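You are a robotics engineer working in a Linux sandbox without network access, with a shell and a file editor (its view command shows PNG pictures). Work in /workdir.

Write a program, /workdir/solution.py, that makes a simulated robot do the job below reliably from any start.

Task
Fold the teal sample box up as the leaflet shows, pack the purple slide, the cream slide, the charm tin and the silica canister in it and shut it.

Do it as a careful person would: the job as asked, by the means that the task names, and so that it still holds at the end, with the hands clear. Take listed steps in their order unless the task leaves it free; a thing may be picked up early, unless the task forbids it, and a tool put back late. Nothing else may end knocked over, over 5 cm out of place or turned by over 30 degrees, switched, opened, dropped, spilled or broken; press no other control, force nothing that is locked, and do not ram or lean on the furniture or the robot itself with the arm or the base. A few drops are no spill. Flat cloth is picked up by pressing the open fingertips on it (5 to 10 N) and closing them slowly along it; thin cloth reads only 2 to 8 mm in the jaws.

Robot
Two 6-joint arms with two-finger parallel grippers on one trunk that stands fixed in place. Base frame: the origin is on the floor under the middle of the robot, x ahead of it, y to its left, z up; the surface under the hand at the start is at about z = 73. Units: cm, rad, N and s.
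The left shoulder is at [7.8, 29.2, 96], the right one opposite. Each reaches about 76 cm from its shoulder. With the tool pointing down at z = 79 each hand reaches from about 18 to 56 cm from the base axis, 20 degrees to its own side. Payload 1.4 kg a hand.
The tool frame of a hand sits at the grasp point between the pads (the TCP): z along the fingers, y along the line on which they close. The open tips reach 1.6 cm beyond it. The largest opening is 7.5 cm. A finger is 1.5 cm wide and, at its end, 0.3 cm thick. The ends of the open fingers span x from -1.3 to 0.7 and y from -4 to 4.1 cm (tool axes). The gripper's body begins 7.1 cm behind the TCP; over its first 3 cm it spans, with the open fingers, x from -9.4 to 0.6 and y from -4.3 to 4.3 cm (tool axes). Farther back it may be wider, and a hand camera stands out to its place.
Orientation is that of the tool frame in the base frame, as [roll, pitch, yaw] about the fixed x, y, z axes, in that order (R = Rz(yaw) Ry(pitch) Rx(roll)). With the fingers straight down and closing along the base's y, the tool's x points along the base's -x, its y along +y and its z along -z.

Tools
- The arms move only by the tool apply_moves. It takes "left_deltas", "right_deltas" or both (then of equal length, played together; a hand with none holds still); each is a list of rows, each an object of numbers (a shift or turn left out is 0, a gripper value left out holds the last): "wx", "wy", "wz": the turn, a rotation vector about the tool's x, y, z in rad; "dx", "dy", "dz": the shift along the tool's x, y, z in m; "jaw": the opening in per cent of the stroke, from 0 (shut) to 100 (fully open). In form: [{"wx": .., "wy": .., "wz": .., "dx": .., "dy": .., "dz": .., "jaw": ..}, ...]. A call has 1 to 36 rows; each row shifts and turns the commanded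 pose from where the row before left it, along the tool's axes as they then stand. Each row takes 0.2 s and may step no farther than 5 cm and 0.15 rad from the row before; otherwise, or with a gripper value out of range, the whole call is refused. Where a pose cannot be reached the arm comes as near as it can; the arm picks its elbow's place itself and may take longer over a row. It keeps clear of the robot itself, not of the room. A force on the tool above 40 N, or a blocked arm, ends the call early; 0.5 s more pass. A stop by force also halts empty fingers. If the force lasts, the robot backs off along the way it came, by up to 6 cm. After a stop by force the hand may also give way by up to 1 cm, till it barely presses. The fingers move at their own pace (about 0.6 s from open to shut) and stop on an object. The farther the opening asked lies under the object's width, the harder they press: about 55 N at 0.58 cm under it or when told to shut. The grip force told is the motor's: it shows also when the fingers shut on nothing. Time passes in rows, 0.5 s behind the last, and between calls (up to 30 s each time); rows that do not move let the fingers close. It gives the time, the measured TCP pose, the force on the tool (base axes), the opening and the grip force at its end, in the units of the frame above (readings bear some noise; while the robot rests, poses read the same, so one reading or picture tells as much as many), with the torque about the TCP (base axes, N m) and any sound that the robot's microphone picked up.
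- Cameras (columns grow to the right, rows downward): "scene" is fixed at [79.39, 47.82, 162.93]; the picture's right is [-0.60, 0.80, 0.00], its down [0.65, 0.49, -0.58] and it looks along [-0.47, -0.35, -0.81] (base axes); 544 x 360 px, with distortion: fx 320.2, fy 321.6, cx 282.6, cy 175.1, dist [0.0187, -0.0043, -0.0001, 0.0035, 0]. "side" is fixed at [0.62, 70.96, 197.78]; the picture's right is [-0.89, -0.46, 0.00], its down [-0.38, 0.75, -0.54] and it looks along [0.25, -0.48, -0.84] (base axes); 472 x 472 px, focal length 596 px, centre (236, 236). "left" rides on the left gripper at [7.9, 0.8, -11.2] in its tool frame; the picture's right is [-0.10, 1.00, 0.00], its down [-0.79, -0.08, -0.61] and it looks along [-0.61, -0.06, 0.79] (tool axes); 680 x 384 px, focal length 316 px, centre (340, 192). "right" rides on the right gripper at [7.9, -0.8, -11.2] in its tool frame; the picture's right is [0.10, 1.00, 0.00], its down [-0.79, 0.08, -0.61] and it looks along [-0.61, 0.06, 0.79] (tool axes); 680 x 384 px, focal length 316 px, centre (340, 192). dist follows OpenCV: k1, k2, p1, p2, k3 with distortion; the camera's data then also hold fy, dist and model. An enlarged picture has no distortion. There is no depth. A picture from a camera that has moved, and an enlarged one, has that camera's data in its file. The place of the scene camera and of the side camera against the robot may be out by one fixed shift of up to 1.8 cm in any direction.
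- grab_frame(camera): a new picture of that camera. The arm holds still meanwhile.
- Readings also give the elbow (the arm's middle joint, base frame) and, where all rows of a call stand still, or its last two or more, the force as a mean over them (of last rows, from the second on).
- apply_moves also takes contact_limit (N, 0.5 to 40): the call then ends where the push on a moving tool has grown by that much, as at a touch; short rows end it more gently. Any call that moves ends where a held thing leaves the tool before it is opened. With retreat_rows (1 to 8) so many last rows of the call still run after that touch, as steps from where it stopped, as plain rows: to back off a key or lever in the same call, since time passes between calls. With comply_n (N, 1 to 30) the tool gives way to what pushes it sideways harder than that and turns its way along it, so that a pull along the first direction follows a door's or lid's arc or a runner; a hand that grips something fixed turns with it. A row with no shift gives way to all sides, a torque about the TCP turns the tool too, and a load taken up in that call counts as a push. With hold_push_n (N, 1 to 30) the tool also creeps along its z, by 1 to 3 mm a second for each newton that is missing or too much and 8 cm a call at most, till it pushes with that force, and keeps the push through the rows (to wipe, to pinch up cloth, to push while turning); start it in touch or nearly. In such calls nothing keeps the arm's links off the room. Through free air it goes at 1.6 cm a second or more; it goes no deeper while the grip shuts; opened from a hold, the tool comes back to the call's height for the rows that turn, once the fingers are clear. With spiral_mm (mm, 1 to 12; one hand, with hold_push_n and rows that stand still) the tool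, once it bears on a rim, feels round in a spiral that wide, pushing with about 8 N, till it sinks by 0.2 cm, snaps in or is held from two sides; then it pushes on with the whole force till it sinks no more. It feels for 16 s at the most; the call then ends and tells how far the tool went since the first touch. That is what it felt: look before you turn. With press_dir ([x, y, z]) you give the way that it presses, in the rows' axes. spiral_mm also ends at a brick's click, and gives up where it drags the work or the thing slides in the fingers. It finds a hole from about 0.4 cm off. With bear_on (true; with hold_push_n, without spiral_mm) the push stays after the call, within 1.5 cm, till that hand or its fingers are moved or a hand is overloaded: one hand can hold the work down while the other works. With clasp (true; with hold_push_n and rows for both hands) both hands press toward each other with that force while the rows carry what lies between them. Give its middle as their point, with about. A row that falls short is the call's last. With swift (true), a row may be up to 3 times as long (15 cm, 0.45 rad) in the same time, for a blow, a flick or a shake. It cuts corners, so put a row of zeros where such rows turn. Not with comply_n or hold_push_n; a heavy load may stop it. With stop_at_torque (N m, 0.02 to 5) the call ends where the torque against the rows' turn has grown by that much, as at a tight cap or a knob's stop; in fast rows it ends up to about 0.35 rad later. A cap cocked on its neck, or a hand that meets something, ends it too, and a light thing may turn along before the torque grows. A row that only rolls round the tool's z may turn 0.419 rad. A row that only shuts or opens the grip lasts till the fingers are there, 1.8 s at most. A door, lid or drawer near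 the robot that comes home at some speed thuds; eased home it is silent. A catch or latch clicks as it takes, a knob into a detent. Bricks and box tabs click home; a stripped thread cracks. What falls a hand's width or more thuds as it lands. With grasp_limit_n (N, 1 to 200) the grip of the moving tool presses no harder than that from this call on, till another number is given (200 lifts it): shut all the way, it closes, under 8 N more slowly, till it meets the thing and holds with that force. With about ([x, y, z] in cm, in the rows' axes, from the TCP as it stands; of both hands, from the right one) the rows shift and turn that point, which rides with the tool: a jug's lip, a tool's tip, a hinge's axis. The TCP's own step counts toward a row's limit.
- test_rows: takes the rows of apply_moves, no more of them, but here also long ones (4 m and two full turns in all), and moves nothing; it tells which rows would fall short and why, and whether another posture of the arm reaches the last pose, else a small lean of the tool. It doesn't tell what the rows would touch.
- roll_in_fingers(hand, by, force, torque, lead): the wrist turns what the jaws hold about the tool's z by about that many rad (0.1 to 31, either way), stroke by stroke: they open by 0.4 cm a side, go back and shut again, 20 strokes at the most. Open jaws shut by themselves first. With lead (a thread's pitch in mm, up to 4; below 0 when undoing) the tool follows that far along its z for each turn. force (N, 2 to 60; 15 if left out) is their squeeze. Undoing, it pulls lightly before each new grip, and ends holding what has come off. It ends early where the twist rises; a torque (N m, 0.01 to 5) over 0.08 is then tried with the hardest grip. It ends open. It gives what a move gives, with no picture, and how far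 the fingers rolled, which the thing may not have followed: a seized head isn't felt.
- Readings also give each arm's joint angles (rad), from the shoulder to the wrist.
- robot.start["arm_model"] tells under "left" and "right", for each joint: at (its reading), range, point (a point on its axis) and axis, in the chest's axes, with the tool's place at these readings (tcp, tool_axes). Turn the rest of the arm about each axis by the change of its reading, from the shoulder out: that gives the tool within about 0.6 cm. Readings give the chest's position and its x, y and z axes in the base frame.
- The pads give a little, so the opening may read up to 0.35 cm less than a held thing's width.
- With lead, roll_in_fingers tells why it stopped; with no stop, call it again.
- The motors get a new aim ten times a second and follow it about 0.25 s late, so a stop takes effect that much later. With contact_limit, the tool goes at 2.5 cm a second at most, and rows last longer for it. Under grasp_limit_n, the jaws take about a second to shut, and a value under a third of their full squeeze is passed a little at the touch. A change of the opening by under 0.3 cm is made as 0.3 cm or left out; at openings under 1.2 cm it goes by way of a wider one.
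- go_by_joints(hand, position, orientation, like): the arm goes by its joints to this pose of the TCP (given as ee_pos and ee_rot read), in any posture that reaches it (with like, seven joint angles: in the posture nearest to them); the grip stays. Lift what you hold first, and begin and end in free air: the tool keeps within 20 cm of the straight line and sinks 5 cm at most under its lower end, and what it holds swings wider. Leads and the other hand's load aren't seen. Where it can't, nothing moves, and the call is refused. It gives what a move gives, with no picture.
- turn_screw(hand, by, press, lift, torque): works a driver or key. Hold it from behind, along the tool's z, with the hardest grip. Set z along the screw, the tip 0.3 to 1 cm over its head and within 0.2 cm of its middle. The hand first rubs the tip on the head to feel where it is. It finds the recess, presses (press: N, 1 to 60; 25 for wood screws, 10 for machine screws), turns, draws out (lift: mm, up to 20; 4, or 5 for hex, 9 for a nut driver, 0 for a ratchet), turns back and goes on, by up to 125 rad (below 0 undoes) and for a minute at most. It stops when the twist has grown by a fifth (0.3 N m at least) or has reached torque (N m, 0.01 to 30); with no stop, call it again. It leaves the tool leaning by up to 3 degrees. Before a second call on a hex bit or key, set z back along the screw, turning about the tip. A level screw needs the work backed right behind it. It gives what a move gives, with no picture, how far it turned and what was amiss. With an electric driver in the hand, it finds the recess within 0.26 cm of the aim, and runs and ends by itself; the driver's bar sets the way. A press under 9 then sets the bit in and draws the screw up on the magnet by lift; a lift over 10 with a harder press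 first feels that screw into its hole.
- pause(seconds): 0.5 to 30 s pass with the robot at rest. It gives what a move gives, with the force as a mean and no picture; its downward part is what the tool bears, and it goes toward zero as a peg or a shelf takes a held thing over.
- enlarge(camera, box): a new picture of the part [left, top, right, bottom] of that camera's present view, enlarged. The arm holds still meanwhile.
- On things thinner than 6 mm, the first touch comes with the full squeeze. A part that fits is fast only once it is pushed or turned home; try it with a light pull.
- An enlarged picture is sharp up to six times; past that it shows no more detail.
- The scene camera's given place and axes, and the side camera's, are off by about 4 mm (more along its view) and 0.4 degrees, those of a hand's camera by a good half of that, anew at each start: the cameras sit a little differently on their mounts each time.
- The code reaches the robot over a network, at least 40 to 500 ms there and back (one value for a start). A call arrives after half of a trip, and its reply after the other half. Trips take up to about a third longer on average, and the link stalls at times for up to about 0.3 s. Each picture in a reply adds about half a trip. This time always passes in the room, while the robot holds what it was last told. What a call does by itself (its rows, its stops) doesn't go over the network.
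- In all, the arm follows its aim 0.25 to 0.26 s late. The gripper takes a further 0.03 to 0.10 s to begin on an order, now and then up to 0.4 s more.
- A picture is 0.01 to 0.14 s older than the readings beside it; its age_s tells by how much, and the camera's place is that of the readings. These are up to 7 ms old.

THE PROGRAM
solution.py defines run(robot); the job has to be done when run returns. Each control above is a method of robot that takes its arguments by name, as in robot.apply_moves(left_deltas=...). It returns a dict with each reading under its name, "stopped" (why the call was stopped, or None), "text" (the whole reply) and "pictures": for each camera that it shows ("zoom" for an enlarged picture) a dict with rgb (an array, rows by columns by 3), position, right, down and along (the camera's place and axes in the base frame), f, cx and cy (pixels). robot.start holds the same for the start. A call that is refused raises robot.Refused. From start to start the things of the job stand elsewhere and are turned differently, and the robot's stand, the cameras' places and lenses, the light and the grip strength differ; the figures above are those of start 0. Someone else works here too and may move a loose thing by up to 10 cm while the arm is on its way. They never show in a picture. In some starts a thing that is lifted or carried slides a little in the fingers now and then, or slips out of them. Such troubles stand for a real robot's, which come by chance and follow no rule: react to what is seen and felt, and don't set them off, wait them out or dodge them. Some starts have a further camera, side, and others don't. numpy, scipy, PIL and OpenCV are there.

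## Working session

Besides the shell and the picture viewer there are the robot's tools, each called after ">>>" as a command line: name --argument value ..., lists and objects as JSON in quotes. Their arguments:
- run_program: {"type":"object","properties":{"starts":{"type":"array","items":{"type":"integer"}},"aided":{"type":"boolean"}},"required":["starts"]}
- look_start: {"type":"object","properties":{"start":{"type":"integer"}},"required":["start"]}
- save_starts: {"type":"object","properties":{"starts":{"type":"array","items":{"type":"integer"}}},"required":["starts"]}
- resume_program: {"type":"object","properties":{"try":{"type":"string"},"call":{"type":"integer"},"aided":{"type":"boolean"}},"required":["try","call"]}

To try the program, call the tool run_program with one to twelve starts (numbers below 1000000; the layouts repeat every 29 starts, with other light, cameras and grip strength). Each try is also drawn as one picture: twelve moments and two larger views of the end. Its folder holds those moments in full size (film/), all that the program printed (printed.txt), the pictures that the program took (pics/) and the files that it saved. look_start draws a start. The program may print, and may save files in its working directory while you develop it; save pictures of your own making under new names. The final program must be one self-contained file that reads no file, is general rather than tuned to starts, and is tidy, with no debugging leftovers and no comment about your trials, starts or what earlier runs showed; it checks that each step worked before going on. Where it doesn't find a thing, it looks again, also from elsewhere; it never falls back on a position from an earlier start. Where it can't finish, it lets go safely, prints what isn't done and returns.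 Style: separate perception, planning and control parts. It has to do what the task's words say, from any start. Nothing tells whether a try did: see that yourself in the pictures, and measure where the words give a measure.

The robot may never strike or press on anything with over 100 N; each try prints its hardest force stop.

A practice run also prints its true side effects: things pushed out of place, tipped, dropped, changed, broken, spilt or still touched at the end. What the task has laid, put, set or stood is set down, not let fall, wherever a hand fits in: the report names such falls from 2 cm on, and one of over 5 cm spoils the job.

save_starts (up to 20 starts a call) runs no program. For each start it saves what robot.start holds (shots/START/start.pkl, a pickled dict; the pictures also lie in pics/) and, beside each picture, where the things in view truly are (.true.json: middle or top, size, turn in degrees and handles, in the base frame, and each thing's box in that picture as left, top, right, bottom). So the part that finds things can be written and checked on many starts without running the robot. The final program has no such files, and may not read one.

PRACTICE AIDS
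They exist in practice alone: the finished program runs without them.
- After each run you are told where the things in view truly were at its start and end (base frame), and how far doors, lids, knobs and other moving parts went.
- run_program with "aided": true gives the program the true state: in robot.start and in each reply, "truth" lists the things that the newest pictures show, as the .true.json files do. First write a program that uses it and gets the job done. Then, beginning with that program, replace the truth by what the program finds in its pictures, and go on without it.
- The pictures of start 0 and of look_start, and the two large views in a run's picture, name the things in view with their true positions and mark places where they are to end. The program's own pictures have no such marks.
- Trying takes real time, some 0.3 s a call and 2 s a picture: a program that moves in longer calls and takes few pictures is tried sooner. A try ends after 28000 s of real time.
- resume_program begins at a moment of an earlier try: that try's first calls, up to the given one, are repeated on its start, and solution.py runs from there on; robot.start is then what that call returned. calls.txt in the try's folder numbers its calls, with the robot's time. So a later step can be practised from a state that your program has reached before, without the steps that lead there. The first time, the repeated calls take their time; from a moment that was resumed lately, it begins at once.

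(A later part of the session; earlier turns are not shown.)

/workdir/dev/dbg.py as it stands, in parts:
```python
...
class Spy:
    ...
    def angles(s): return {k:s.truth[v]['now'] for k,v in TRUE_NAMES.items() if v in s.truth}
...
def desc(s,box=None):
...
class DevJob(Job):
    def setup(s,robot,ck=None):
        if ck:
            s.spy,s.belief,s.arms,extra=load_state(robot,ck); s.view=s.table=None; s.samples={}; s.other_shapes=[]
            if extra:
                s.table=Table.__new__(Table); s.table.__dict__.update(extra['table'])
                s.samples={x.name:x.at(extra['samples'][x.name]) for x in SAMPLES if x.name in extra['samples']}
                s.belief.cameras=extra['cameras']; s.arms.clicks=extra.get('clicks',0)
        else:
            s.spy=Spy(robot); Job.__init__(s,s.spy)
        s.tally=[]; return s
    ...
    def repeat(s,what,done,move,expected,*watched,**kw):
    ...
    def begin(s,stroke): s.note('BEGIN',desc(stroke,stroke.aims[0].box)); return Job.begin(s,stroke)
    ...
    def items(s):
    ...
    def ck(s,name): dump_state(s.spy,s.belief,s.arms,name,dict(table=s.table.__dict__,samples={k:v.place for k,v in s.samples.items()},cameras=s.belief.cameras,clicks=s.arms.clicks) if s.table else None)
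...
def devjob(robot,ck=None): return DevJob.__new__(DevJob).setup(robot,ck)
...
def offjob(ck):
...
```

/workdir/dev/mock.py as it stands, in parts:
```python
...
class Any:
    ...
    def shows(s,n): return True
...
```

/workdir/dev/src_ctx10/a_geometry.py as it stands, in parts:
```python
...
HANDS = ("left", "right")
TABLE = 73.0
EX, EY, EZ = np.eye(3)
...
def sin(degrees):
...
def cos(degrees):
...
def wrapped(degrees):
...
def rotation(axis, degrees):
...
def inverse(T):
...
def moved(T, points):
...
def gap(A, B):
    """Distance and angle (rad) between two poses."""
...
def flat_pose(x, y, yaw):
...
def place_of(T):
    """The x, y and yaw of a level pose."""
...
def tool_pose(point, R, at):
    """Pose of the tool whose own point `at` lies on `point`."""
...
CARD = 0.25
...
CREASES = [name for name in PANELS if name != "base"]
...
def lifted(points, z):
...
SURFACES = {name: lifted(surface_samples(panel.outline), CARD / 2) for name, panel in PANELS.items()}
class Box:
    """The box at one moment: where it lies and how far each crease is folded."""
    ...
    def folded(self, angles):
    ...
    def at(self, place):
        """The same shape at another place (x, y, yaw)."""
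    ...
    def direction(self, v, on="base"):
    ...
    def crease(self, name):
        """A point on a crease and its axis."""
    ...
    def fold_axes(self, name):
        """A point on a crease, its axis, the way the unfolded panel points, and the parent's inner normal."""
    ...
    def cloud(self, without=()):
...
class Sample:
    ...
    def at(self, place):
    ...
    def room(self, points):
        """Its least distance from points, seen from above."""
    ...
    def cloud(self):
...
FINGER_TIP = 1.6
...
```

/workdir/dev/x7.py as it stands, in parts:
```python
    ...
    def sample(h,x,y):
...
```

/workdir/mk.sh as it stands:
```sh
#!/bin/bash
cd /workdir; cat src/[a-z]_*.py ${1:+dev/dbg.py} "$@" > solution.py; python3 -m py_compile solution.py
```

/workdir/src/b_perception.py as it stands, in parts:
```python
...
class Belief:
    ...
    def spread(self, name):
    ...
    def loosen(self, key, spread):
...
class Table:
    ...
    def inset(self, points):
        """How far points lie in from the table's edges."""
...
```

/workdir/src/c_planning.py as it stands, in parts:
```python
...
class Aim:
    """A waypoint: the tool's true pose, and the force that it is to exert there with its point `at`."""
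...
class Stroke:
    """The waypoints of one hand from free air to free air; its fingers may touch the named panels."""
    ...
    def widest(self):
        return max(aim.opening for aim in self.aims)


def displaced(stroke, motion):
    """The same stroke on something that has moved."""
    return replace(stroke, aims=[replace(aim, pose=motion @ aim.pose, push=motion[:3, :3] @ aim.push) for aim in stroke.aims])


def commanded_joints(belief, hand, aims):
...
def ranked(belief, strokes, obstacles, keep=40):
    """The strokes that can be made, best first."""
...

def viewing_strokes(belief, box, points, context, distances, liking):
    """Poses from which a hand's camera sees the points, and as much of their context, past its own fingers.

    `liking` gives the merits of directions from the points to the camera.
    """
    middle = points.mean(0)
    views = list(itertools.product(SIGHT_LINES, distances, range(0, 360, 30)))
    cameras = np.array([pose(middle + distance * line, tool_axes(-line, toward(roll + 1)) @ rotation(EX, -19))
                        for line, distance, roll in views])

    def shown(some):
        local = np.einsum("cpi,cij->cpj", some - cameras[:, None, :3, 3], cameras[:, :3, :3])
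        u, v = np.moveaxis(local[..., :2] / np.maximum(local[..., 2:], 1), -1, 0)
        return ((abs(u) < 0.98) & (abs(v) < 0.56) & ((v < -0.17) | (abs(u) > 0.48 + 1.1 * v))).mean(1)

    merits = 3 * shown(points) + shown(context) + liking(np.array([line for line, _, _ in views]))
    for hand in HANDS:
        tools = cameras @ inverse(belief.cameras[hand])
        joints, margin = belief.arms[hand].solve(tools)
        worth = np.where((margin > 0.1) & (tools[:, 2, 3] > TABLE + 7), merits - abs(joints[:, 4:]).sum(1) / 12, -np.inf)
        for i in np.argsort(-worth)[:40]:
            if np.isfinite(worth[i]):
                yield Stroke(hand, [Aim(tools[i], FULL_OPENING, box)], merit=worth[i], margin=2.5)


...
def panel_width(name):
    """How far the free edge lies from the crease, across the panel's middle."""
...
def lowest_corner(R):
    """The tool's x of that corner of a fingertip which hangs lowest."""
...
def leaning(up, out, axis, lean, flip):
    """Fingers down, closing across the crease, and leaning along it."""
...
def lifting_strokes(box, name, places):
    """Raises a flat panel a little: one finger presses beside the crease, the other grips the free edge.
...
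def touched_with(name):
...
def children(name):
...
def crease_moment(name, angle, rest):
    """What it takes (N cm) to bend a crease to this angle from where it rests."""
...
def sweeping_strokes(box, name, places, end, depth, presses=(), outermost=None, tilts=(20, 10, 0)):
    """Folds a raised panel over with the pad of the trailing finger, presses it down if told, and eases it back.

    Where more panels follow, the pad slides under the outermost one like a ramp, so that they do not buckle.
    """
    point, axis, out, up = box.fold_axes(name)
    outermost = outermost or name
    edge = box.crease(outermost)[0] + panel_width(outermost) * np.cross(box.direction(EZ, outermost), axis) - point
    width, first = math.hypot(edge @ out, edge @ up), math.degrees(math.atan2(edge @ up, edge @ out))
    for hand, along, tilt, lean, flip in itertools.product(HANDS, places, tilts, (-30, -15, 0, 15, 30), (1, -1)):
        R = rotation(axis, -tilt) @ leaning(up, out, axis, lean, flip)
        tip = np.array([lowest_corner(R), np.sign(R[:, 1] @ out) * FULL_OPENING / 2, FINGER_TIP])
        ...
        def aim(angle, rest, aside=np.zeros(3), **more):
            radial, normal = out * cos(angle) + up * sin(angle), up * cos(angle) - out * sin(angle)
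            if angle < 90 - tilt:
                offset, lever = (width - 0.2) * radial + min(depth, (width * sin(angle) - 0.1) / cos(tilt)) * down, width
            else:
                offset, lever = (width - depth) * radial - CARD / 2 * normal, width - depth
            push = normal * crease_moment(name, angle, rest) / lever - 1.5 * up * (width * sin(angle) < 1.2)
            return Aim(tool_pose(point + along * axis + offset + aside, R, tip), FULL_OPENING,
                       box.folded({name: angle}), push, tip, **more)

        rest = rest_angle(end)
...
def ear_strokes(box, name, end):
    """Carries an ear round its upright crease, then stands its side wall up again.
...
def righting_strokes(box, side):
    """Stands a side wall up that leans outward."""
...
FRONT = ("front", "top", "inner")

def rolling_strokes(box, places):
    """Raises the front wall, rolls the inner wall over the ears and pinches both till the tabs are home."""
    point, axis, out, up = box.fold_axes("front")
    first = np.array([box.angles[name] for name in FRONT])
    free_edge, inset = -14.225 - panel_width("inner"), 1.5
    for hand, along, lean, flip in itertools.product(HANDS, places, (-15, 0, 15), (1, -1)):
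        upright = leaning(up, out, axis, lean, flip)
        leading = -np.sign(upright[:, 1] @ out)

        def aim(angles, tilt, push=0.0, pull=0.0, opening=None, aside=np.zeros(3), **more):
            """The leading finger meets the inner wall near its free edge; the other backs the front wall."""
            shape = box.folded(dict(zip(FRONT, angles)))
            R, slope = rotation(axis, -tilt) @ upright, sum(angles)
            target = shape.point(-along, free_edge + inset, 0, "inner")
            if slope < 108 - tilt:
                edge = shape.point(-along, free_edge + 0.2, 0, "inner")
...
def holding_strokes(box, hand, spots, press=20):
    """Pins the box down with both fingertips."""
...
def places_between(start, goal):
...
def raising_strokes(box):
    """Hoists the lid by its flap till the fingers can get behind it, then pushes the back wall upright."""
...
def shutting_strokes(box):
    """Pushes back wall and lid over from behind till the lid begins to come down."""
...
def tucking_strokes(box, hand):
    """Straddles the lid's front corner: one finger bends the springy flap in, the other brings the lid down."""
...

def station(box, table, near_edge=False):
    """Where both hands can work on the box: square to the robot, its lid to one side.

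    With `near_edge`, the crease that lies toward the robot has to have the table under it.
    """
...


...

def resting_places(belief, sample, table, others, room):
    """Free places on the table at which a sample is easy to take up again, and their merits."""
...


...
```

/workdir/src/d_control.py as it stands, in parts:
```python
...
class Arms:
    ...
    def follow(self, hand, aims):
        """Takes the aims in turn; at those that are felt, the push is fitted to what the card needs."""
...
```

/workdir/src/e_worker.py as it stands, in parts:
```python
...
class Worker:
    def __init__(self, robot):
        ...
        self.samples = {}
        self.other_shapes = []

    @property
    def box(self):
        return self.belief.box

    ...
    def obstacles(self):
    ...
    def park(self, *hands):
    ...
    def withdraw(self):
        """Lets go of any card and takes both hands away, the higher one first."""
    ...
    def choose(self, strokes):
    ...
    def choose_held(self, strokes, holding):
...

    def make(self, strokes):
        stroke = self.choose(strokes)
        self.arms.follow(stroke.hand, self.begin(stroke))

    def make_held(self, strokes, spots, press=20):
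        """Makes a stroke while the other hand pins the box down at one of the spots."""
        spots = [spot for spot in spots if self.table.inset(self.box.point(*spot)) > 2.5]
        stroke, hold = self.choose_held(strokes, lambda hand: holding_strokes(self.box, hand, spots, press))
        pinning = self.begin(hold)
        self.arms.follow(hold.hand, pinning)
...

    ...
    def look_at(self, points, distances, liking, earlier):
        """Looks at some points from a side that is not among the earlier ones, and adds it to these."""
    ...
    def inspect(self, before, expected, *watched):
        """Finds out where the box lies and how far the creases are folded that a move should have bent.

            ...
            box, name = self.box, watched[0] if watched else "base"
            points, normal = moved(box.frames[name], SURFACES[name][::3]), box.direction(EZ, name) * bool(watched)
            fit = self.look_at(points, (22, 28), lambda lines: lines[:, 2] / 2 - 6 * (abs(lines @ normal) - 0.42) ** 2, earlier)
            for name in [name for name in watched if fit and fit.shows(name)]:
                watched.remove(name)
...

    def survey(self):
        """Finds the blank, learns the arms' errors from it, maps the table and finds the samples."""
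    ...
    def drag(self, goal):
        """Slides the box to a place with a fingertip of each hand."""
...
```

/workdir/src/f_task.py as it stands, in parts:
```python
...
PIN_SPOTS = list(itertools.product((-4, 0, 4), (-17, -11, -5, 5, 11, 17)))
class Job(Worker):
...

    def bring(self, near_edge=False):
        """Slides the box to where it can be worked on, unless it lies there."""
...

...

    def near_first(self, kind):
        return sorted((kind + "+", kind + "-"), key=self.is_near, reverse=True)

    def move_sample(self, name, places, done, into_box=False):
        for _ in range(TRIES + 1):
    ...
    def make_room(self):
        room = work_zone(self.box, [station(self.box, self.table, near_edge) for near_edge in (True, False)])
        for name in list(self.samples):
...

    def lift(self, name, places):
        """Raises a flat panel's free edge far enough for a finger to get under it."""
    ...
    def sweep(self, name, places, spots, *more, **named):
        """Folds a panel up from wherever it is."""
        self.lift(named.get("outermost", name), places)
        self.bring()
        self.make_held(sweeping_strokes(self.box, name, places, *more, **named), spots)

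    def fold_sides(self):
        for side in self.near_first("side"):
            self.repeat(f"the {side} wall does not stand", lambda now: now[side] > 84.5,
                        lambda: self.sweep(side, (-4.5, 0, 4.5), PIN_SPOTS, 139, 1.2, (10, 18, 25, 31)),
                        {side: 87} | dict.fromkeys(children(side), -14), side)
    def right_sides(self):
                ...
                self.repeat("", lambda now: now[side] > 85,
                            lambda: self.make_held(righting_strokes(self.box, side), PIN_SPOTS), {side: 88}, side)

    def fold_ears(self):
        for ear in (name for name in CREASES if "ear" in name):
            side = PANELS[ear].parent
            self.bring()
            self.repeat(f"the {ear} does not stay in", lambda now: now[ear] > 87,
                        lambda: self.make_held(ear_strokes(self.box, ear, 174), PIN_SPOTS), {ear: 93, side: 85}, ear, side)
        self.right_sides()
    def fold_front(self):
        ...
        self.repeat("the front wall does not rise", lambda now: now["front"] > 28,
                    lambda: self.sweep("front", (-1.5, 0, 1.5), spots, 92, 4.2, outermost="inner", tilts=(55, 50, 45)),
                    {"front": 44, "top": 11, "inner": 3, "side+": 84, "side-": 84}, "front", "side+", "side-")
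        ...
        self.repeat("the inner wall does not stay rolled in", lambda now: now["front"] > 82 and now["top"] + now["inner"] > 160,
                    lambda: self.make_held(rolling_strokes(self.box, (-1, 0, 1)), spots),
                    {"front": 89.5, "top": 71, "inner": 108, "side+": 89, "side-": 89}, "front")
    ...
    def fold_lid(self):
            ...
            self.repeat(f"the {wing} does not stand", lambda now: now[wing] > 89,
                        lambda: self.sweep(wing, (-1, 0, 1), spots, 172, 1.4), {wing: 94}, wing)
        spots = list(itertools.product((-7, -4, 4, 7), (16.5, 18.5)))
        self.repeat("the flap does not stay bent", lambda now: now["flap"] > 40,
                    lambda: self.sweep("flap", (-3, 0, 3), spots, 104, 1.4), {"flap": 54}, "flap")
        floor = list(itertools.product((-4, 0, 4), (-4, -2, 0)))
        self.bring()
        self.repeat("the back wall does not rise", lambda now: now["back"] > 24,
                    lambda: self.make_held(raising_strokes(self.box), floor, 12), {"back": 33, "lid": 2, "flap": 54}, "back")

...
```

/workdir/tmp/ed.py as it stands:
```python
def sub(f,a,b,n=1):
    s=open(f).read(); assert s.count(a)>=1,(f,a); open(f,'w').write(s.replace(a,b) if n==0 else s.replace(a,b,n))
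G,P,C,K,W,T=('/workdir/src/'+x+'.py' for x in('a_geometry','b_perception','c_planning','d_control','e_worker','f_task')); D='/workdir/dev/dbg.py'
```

```bash
cd /workdir && cat > tmp/s1.py <<'EOF'
exec(open('/workdir/tmp/lib.py').read())
j=offjob('runs/095_start1/ck_1.pkl'); b=j.belief; b.mean[b.slots['left','offset'].start:]=0
obst=np.zeros((0,3))
if len(sys.argv)>2:
    j0=offjob('runs/095_start0/ck_1.pkl'); obst=j0.table.obstacles; print(obst[(abs(obst[:,1]-7)<25)&(obst[:,0]>45),0].min())
PS=list(itertools.product((-4, 0, 4), (-17, -11, -5, 5, 11, 17)))
S={'side+':87,'side-':87}; E={f'{a} ear{s}':93 for a in('front','back') for s in'+-'}; EO={k:-14 for k in E}; F={'front':90,'top':83,'inner':96}; Wg={'wing+':94,'wing-':94}
ops={'lift near':({},lambda x:lifting_strokes(x,'side+',(-4.5,0,4.5))),
 'sweep near':({'side+':12},lambda x:sweeping_strokes(x,'side+',(-4.5,0,4.5),139,1.2,(10,18,25,31))),
 'lift far':({},lambda x:lifting_strokes(x,'side-',(-4.5,0,4.5))),
 'sweep far':({'side-':12},lambda x:sweeping_strokes(x,'side-',(-4.5,0,4.5),139,1.2,(10,18,25,31))),
 **{e:(S|EO,partial(lambda e,x:ear_strokes(x,e,174),e)) for e in E},
 'lift inner':(S|E,lambda x:lifting_strokes(x,'inner',(-1.5,0,1.5))),
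 'sweep front':(S|E|{'front':4,'top':4,'inner':4},lambda x:sweeping_strokes(x,'front',(-1.5,0,1.5),92,4.2,outermost='inner',tilts=(55,50,45))),
 'roll':(S|E|{'front':44,'top':11,'inner':3},lambda x:rolling_strokes(x,(-1,0,1))),
 **{'lift '+w:(S|E|F,partial(lambda w,x:lifting_strokes(x,w,(-1,0,1)),w)) for w in Wg},
 **{'sweep '+w:(S|E|F|{w:12},partial(lambda w,x:sweeping_strokes(x,w,(-1,0,1),172,1.4),w)) for w in Wg},
 'lift flap':(S|E|F|Wg,lambda x:lifting_strokes(x,'flap',(-3,0,3))),
 'sweep flap':(S|E|F|Wg|{'flap':12},lambda x:sweeping_strokes(x,'flap',(-3,0,3),104,1.4)),
 'raise':(S|E|F|Wg|{'flap':54},lambda x:raising_strokes(x)),
 'shut':(S|E|F|Wg|{'flap':54,'back':33},lambda x:shutting_strokes(x)),
 'tuck':(S|E|F|Wg|{'flap':54,'back':90,'lid':52},lambda x:tucking_strokes(x,'left')),
}
y=float(sys.argv[1]); xs=(35,37,39,41,43,45)
print(' '*12,*[f'{x:6d}' for x in xs])
for k,(ang,f) in ops.items():
    row=[]
    for x in xs:
        r=ranked(b,f(Box(flat_pose(x,y,180),ang)),obst,8); row.append(f"{r[0].hand[0]}{r[0].merit:5.2f}" if r else '     -')
    print(f'{k:12s}',*row,flush=True)
EOF
time python3 tmp/s1.py 7 > tmp/s1a.txt & python3 tmp/s1.py 7 leaf > tmp/s1b.txt; wait; paste tmp/s1a.txt <(tail -n +2 tmp/s1b.txt | cut -c13-); head -1 tmp/s1b.txt
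```

```text
                 35     37     39     41     43     45	     35     37     39     41     43     45
lift near         - l-4.35 l-1.81 l-0.12 l 0.00 l 0.00	      - l-4.35 l-1.81 l-0.12 l 0.00 l 0.00
sweep near        - l-1.26 l-0.45 l-0.18 l 0.00 l 0.00	      - l-1.26 l-0.45 l-0.18 l 0.00 l 0.00
lift far     l 0.00 l 0.00 l-0.07 l-0.04 l-0.58      -	 l 0.00 l 0.00 l-0.07 l-0.04 l-0.93      -
sweep far    l-0.22 l-0.93 l-1.08 l-1.69 l-2.73      -	 l-0.22 l-0.93 l-1.08 l-1.69 l-3.23      -
front ear+        -      - l-1.10 l-0.26 l-0.21 l-0.21	      -      - l-1.10 l-0.26 l-0.21 l-0.21
front ear-   l-0.25 l-0.34 l-0.35 l-0.35 l-0.57 l-0.77	 l-0.25 l-0.35 l-0.41 l-0.64 l-1.20      -
back ear+         -      - r-1.99 r-0.76 r-0.42 r-0.28	      -      - r-1.99 r-0.76 r-0.42 r-0.28
back ear-    r-0.33 r-0.34 r-0.35 r-0.45 r-0.81 r-1.61	 r-0.53 r-0.77      -      -      -      -
lift inner   l-0.34 l-0.09 l-0.07 l-0.07 l-0.07 l-0.07	 l-0.34 l-0.09 l-0.07 l-0.07 l-0.07 l-0.07
sweep front  l 0.00 l 0.00 l 0.00 l 0.00 l 0.00 l 0.00	 l 0.00 l 0.00 l 0.00 l 0.00 l 0.00 l 0.00
roll         l-0.03 l-0.03 l-0.03 l-0.03 l-0.03 l-0.03	 l-0.03 l-0.03 l-0.03 l-0.03 l-0.03 l-0.03
lift wing+        - r-2.12 r-0.46 r-0.03 r-0.05 r-0.07	      - r-2.12 r-0.46 r-0.03 r-0.05 r-0.07
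lift wing-   r 0.00 r 0.00 r 0.00 r 0.00 r-0.13 r-0.88	 r 0.00 r 0.00 r 0.00 r-0.40 r-0.73      -
sweep wing+       - r-0.48 r-0.21 r 0.00 r 0.00 r 0.00	      - r-0.48 r-0.21 r 0.00 r 0.00 r 0.00
sweep wing-  r-0.10 r-0.17 r-0.22 r-0.27 r-0.33 r-0.43	 r-0.10 r-0.17 r-0.36 r-0.92      - r-1.40
lift flap    r 0.00 r 0.00 r 0.00 r 0.00 r 0.00 r 0.00	 r 0.00 r 0.00 r 0.00 r 0.00 r 0.00 r 0.00
sweep flap   r 0.00 r 0.00 r 0.00 r 0.00 r 0.00 r 0.00	 r 0.00 r 0.00 r 0.00 r 0.00 r 0.00 r 0.00
raise        r 0.00 r-0.00 r-0.07 r-0.13 r-0.16 r-0.16	 r 0.00 r-0.00 r-0.07 r-0.13 r-0.16 r-0.16
shut         r 0.00 r 0.00 r 0.00 r 0.00 r 0.00 r 0.00	 r 0.00 r 0.00 r 0.00 r 0.00 r 0.00 r 0.00
tuck         l 0.00 l-0.02 l-0.13 l-0.15 l-0.15 l-0.15	 l 0.00 l-0.02 l-0.13 l-0.15 l-0.15 l-0.15
56.5
real	1m13.851s
user	1m13.145s
sys	0m0.052s
```

```bash
cd /workdir && mkdir -p dev/src_ctx11 && cp src/*.py dev/src_ctx11/ && cat > tmp/e1.py <<'EOF'
exec(open('/workdir/tmp/ed.py').read())
s=open(C).read()
a=s.index('def station(box'); b=s.index('def resting_places')
s=s[:a]+'''def stations(box, table):
    """Where the box can be worked on, from near to far.

    There it lies square to the robot with its lid to one side, well on the table and clear of what stands on it.
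    """
    yaw = 180 * round(place_of(box.place)[2] / 180)
    y = -7 * cos(yaw)
    edge = 41 - table.inset(np.array([41, y, TABLE]))
    places = np.array([(x, y, yaw) for x in np.arange(max(36, edge + 6), max(43.5, edge + 14.5))])
    standing = cKDTree(table.obstacles[:, :2])
    rooms = np.array([standing.query(box.at(place).cloud()[:, :2])[0].min() for place in places])
    return places[rooms >= min(1.5, rooms.max())]


def work_zone(box, places):
    """Gives how far a sample lies beyond what the blank sweeps on its way, and beyond what the hands need round it."""
    swept = np.vstack([box.at(place).cloud()[::4] for place in places_between(place_of(box.place), places.mean(0))])
    before = lifted(list(itertools.product((-3, 0, 3), (-22, -25, -28))), 0)
    worked = np.vstack([np.vstack([box.at(place).cloud()[::4], moved(flat_pose(*place), before)]) for place in places[1::3]])
    return lambda sample: min(sample.room(swept) - 1.5, sample.room(worked) - 4.5)


'''+s[b:]
s=s.replace('places[1::3]','places[::3]')
open(C,'w').write(s)
sub(C,'''            push = normal * crease_moment(name, angle, rest) / lever - 1.5 * up * (width * sin(angle) < 1.2)
''','''            push = normal * crease_moment(name, angle, rest) / lever - 1.5 * up * (width * sin(angle) < 1.2)
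            if rest == first and not aside.any():
                push -= radial * crease_moment(name, 90, 0) / width / math.tan(math.radians(min(angle + tilt + 15, 90)))
''')
sub(C,'''    Where more panels follow, the pad''','''    While the panel lies low, the pad leans on its edge so that friction takes it along.
    Where more panels follow, the pad''')
# worker: vary strokes, look across the crease
sub(W,'''        self.other_shapes = []

    @property
    def box''','''        self.other_shapes = []
        self.tried = []

    @property
    def box''')
sub(W,'''    def make(self, strokes):
        stroke = self.choose(strokes)
''','''    def varied(self, strokes):
        """The strokes, with less merit for those that are like one made before."""
        for stroke in strokes:
            stroke.merit -= 0.4 * sum(stroke.is_like(earlier) for earlier in self.tried)
            yield stroke

    def make(self, strokes):
        stroke = self.choose(self.varied(strokes))
        self.tried.append(stroke)
''')
sub(W,'''self.choose_held(strokes, lambda hand: holding_strokes(self.box, hand, spots, press))
''','''self.choose_held(self.varied(strokes), lambda hand: holding_strokes(self.box, hand, spots, press))
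        self.tried.append(stroke)
''')
sub(C,'''        return max(aim.opening for aim in self.aims)
''','''        return max(aim.opening for aim in self.aims)

    def is_like(self, stroke):
        if (self.hand, self.touches, len(self.aims)) != (stroke.hand, stroke.touches, len(stroke.aims)):
            return False
        distance, angle = gap(*(inverse(aim.box.place) @ aim.pose for aim in (self.aims[2], stroke.aims[2])))
        return distance < 10 and angle < 0.12
''')
sub(W,'''            points, normal = moved(box.frames[name], SURFACES[name][::3]), box.direction(EZ, name) * bool(watched)
            fit = self.look_at(points, (22, 28), lambda lines: lines[:, 2] / 2 - 6 * (abs(lines @ normal) - 0.42) ** 2, earlier)
            for name in [name for name in watched if fit and fit.shows(name)]:''','''            fit = self.look_at(moved(box.frames[name], SURFACES[name][::3]), (22, 28), partial(telling, box, name), earlier)
            for name in [name for name in watched if fit and fit.shows(name) and self.belief.spread(name) < 2.5]:''')
sub(C,'''def viewing_strokes(''','''def telling(box, name, lines):
    """Merits of sight lines for making out how far a panel is folded: across its crease, and a little off its plane."""
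    if name == "base":
        return lines[:, 2] / 2
    return lines[:, 2] / 2 - 6 * (abs(lines @ box.direction(EZ, name)) - 0.42) ** 2 - 2 * (lines[:, :2] @ box.crease(name)[1][:2]) ** 2


def viewing_strokes(''')
sub(D,"s.samples={}; s.other_shapes=[]","s.samples={}; s.other_shapes=[]; s.tried=[]")
s=open(T).read()
a=s.index('    def bring('); b=s.index('    def move_sample')
s=s[:a]+'''    def bring(self, kinds, barred):
        """Slides the box to the station that suits some kinds of strokes best, unless they go about as well where it lies."""
        def worth(place):
            bests = [ranked(self.belief, kind(self.box.at(place)), self.obstacles, 6) for kind in kinds]
            return sum(best[0].merit if best else -6 for best in bests) - sum(3 for x in barred if abs(x - place[0]) < 1.2)

        def suits(enough, _=None):
            place = place_of(self.box.place)
            return abs(place[1] - places[0, 1]) < 3 and abs(wrapped(place[2] - places[0, 2])) < 5 and worth(place) > enough

        places = stations(self.box, self.table)
        if not suits(-0.6):
            worths = np.array([worth(place) for place in places])
            best = np.argmax(np.convolve(np.pad(worths, 1, "edge"), (1, 2, 1), "valid") - abs(places[:, 0] - 40.5) / 5)
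            with contextlib.suppress(Unfinished):
                self.repeat("the box cannot be slid", partial(suits, worths[best] - 0.5), lambda: self.drag(places[best]), {})

    def work(self, kind, spots=None, press=20, then=()):
        """Makes a stroke of some kind, at a place that suits it and those that then follow; spots are for pinning."""
        barred = []
        for last in (False, False, True):
            self.bring((kind, *then), barred)
            try:
                return self.make_held(kind(self.box), spots, press) if spots else self.make(kind(self.box))
            except Unreachable:
                if last:
                    raise
                barred.append(self.box.place[0, 3])

    def far_first(self, kind):
        return sorted((kind + "+", kind + "-"), key=lambda name: -self.box.crease(name)[0][0])

'''+s[b:]
s=s.replace("[station(self.box, self.table, near_edge) for near_edge in (True, False)]","stations(self.box, self.table)")
a=s.index('    def lift('); b=s.index('    def fold_sides')
s=s[:a]+'''    def sweep(self, name, spots, places, outermost=None, **how):
        """Folds a panel up. If it lies flat, its free edge is first raised far enough for a finger to get under it."""
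        outermost = outermost or name
        bent, enough = (FRONT, 6) if name == "front" else ([name], 9)
        sweeps = partial(sweeping_strokes, name=name, places=places, outermost=outermost, **how)

        def lifts(box):
            return lifting_strokes(box, outermost, places) if self.table.inset(box.crease(outermost)[0]) > 1.5 else ()

        self.repeat(f"the {outermost} cannot be raised", lambda now: sum(now[crease] for crease in bent) > enough,
                    lambda: self.work(lifts, then=[sweeps]), dict.fromkeys(bent, 12 / len(bent)), outermost)
        self.work(sweeps, spots)

'''+s[b:]
s=s.replace('near_first','far_first')
s=s.replace('self.sweep(side, (-4.5, 0, 4.5), PIN_SPOTS, 139, 1.2, (10, 18, 25, 31))','self.sweep(side, PIN_SPOTS, (-4.5, 0, 4.5), end=139, depth=1.2, presses=(10, 18, 25, 31))')
s=s.replace('self.make_held(righting_strokes(self.box, side), PIN_SPOTS)','self.work(partial(righting_strokes, side=side), PIN_SPOTS)')
s=s.replace('''            self.bring()
            self.repeat(f"the {ear}''','''            self.repeat(f"the {ear}''')
s=s.replace('''        for ear in (name for name in CREASES if "ear" in name):
''','''        for ear in [ear for side in self.far_first("side")[::-1] for ear in children(side)]:
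''')
s=s.replace('self.make_held(ear_strokes(self.box, ear, 174), PIN_SPOTS)','self.work(partial(ear_strokes, name=ear, end=174), PIN_SPOTS)')
s=s.replace('self.sweep("front", (-1.5, 0, 1.5), spots, 92, 4.2, outermost="inner", tilts=(55, 50, 45))','self.sweep("front", spots, (-1.5, 0, 1.5), "inner", end=92, depth=4.2, tilts=(55, 50, 45))')
s=s.replace('self.make_held(rolling_strokes(self.box, (-1, 0, 1)), spots)','self.work(rolling_strokes, spots)')
s=s.replace('self.sweep(wing, (-1, 0, 1), spots, 172, 1.4)','self.sweep(wing, spots, (-1, 0, 1), end=172, depth=1.4)')
s=s.replace('self.sweep("flap", (-3, 0, 3), spots, 104, 1.4)','self.sweep("flap", spots, (-3, 0, 3), end=104, depth=1.4)')
s=s.replace('''        self.bring()
        self.repeat("the back''','''        self.repeat("the back''')
s=s.replace('self.make_held(raising_strokes(self.box), floor, 12)','self.work(raising_strokes, floor, 12)')
open(T,'w').write(s)
sub(C,'def rolling_strokes(box, places):','def rolling_strokes(box):')
sub(C,'itertools.product(HANDS, places, (-15, 0, 15), (1, -1)):\n        upright = leaning(up, out, axis, lean, flip)\n        leading','itertools.product(HANDS, (-1, 0, 1), (-15, 0, 15), (1, -1)):\n        upright = leaning(up, out, axis, lean, flip)\n        leading')
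EOF
python3 tmp/e1.py && cat > dev/x8.py <<'EOF'
def study_strokes(box,name,places,v):
    press,grip,load,inboard,slow=v
    point, axis, out, up = box.fold_axes(name)
    span = panel_width(name) + inboard; wide = min(span + 1.6-inboard,7.5)
    for hand, along, lean, flip in itertools.product(HANDS, places, (-28, -15, 0, 15, 28), (1, -1)):
        R = leaning(up, out, axis, lean, flip); outer = np.sign(R[:, 1] @ out)
        foot = point + along * axis - inboard * out + CARD / 2 * up
        def aim(width, angle, opening, height=0.0, press=0, share=0.0, **more):
            tip = np.array([lowest_corner(R), -outer * width / 2, FINGER_TIP])
            return Aim(tool_pose(foot + height * up, rotation(axis, angle) @ R, tip), opening, box.folded({name: max(angle, 0)}), -press * up, tip + outer * share * width * EY, **more)
        held=dict(press=press,grip=grip); sh=load/press
        aims=[aim(wide,0,wide,height=4),aim(wide,-2,wide,height=.3,pace=1.5),aim(wide,-2,wide,press=press/2,share=.5),aim(wide,-2,wide,press=press,share=sh,wait=1,pace=1.5),
              aim(span,-2,0,share=sh,wait=7 if not slow else 5,**held)]
        if slow: aims+=[aim(span,-2,0,share=sh/2,wait=2,**held),aim(span,-2,0,wait=2,**held),aim(span,0,0,wait=2,**held),aim(span,2,0,wait=1,**held)]
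        aims+=[aim(span,5,0,**held),aim(span,9,0,wait=1,**held),aim(wide-.5,6,wide,press=press/3,wait=1,pace=2.5),aim(wide,3,wide,height=1,pace=2),aim(wide,0,wide,height=4,pace=2.5)]
        yield Stroke(hand,aims,touched_with(name),merit=-abs(lean)/200)
VS=[(25,12,7.5,1,0),(17,8,6,.75,1),(20,10,7,.75,1),(17,10,6,.75,1)]
def run(robot):
    j=devjob(robot); j.survey(); j.make_room(); j.ck(1)
    for name,places in ((j.far_first('side')[0],(-4.5,0,4.5)),(j.far_first('wing')[0],(-1,0,1)),(j.far_first('side')[1],(-4.5,0,4.5)),('flap',(-3,0,3))):
        j.bring([partial(lifting_strokes,name=name,places=places)],[]); j.tried=[]
        for rep in range(2):
            out=[]; first=None
            for v in VS:
                c=list(study_strokes(j.box,name,places,v))
                if first is None: st=j.choose(j.varied(c)); j.tried.append(st); first=[x is st for x in c].index(True); head=desc(st,j.box)[:60]
                st=c[first]
                try:
                    j.belief.loosen('place',(.5,.5,1)); aims=j.begin(st); j.arms.follow(st.hand,aims[:5]); w=j.arms.openings[st.hand]; j.arms.follow(st.hand,aims[5:-3])
                    t=j.spy.angles()[name]; out.append(f"{t:.0f}({w:.1f},{j.arms.openings[st.hand]:.1f})"); j.arms.follow(st.hand,aims[-3:])
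                except Stopped as e: out.append('!'+str(e)[30:50]); j.withdraw(); j.inspect(j.box.angles,{})
            print(name,f'x{j.box.place[0,3]:.0f}',head[0],head[head.index('z='):],*out)
    j.park(*HANDS)
EOF
./mk.sh dev/x8.py && cat dev/mockall.sh && sed -n 1,200p dev/mock.py | head -70
```

```text
#!/bin/bash
cd /workdir; cp solution.py tmp/sol_mock.py; rm -f tmp/m_*.txt
printf '%s\n' "$@" | OMP_NUM_THREADS=1 xargs -P 2 -I{} sh -c 'SOL=/workdir/tmp/sol_mock.py python3 dev/mock.py {} > tmp/m_{}.txt 2>&1'
for n in "$@"; do echo "$n: $(cat tmp/m_$n.txt | sed -E 's/^[0-9]+ c[0-9]+ //; /^END/d; s/=[0-9]+//g; s/(purp|crea|char|sili)>box/\1/g' | tr '\n' ' ' | sed -E 's/ (s|w|fe|be)[+-]\b//g' | cut -c1-420)"; done
"""kinematic stub: python3 dev/mock.py START  runs solution.py's run() on it (no physics, no real pictures)"""
import sys,os,pickle,json,glob,time
sys.path.insert(0,'/workdir/tmp'); from lay import truth
exec(open(os.environ.get('SOL','/workdir/solution.py')).read())
class Stub:
    class Refused(Exception): pass
    def __init__(s,n):
        s.start=pickle.load(open(f'/workdir/shots/{n}/start.pkl','rb')); s.start['truth']=list(truth(n).values())
        s.b=Belief(s.start); s.P={h:read_pose(s.start,h) for h in HANDS}; s.w=dict.fromkeys(HANDS,7.5); s.rows=0
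    def reading(s):
        r={'stopped':None,'text':''}
        for h in HANDS: r|={h+'_ee_pos':s.P[h][:3,3],h+'_ee_rot':Rotation.from_matrix(s.P[h][:3,:3]).as_euler('xyz'),h+'_gripper_width':s.w[h],h+'_ft_force':np.zeros(3),h+'_grasp_force':0}
        return r
    def apply_moves(s,**k):
        for h in HANDS:
            rows=k.get(h+'_deltas') or []; assert len(rows)<=36; s.rows+=len(rows)
            for r in rows:
                d=np.array([r.get(x,0) for x in('dx','dy','dz')])*100; w=np.array([r.get(x,0) for x in('wx','wy','wz')])
                assert np.linalg.norm(d)<=5 and np.linalg.norm(w)<=.15,(d,w)
                s.P[h]=s.P[h]@pose(d,turned(w)); s.w[h]=r.get('jaw',s.w[h]/.075)*.075
                m=s.b.arms[h].solve(s.P[h])[1]
                if m<-0.005: print('MOCK out of reach',h,s.P[h][:3,3],m); return s.reading()|{'text':'out of reach'}
        return s.reading()
    def test_rows(s,**k):
        assert all(len(v)<=36 for v in k.values()); return {}
    def pause(s,**k): return s.reading()
    def grab_frame(s,camera):
        p=dict(s.start['pictures'][camera])
        if camera in HANDS:
            T=s.P[camera]@s.b.cameras[camera]; p|=dict(position=T[:3,3],right=T[:3,0],down=T[:3,1],along=T[:3,2])
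        return {'pictures':{camera:p,'zoom':p}}
    def enlarge(s,camera,box): return s.grab_frame(camera)
class Any:
    fitting=np.ones(99)
    def share(s): return 1
    def shows(s,n): return True
def mock_look(s,hand,anywhere=False):
    s.view=s.arms.view(hand); s.belief.locate(s.view)
    if anywhere: s.belief.forget(s.belief.slots['place'],(.1,.1,.1),s.spy.place())
    s.belief.expect(s.box.angles,.5)
    return Any()
DevJob.look=mock_look
if os.path.exists('/workdir/dev/mock_more.py'): exec(open('/workdir/dev/mock_more.py').read())
os.makedirs('/workdir/tmp/mock',exist_ok=True); os.chdir('/workdir/tmp/mock')
for n in map(int,sys.argv[1:]):
    t=time.time(); r=Stub(n); LAYOUT=n; run(r); print('mock',n,'rows',r.rows,f'{time.time()-t:.0f}s')
```

```bash
cd /workdir && python3 - <<'EOF'
exec(open('/workdir/tmp/ed.py').read())
sub(C,"if rest == first and not aside.any():","if not aside.any():")
EOF
./mk.sh dev/x8.py && timeout 500 python3 dev/mock.py 3 2>&1 | tail -12
```

```text
Traceback (most recent call last):
  File "/workdir/dev/mock.py", line 46, in <module>
    t=time.time(); r=Stub(n); LAYOUT=n; run(r); print('mock',n,'rows',r.rows,f'{time.time()-t:.0f}s')
                                        ~~~^^^
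  File "<string>", line 2597, in run
KeyError: 'side+'
```

```bash
cd /workdir && sed -i 's/t=j.spy.angles()\[name\]/t=j.spy.angles().get(name,-1)/' dev/x8.py && ./mk.sh dev/x8.py && timeout 500 python3 dev/mock.py 3 2>&1 | tail -12
```

```text
side+ x40 r z=[-0.03 0.00 -1.00] x=[0.00 -1(0.0,0.0) -1(0.0,0.0) -1(0.0,0.0) -1(0.0,0.0)
side+ x40 r z=[-0.03 0.26 -0.97] x=[-0.0 -1(0.0,0.0) -1(0.0,0.0) -1(0.0,0.0) -1(0.0,0.0)
wing+ x40 l z=[-0.03 0.00 -1.00] x=[0.00 - 0(0.0,0.0) 0(0.0,0.0) 0(0.0,0.0) 0(0.0,0.0)
wing+ x40 l z=[-0.03 0.00 -1.00] x=[0.00 1 0(0.0,0.0) 0(0.0,0.0) 0(0.0,0.0) 0(0.0,0.0)
side- x40 r z=[0.03 -0.26 -0.97] x=[-0. 0(0.0,0.0) 0(0.0,0.0) 0(0.0,0.0) 0(0.0,0.0)
side- x40 l z=[0.03 0.00 -1.00] x=[0.00  0(0.0,0.0) 0(0.0,0.0) 0(0.0,0.0) 0(0.0,0.0)
flap x40 l z=[0.00 -0.03 -1.00] x=[-1.00  0(0.0,0.0) 0(0.0,0.0) 0(0.0,0.0) 0(0.0,0.0)
flap x40 l z=[0.26 -0.03 -0.97] x=[-0.97 0(0.0,0.0) 0(0.0,0.0) 0(0.0,0.0) 0(0.0,0.0)
mock 3 rows 2135 18s
```

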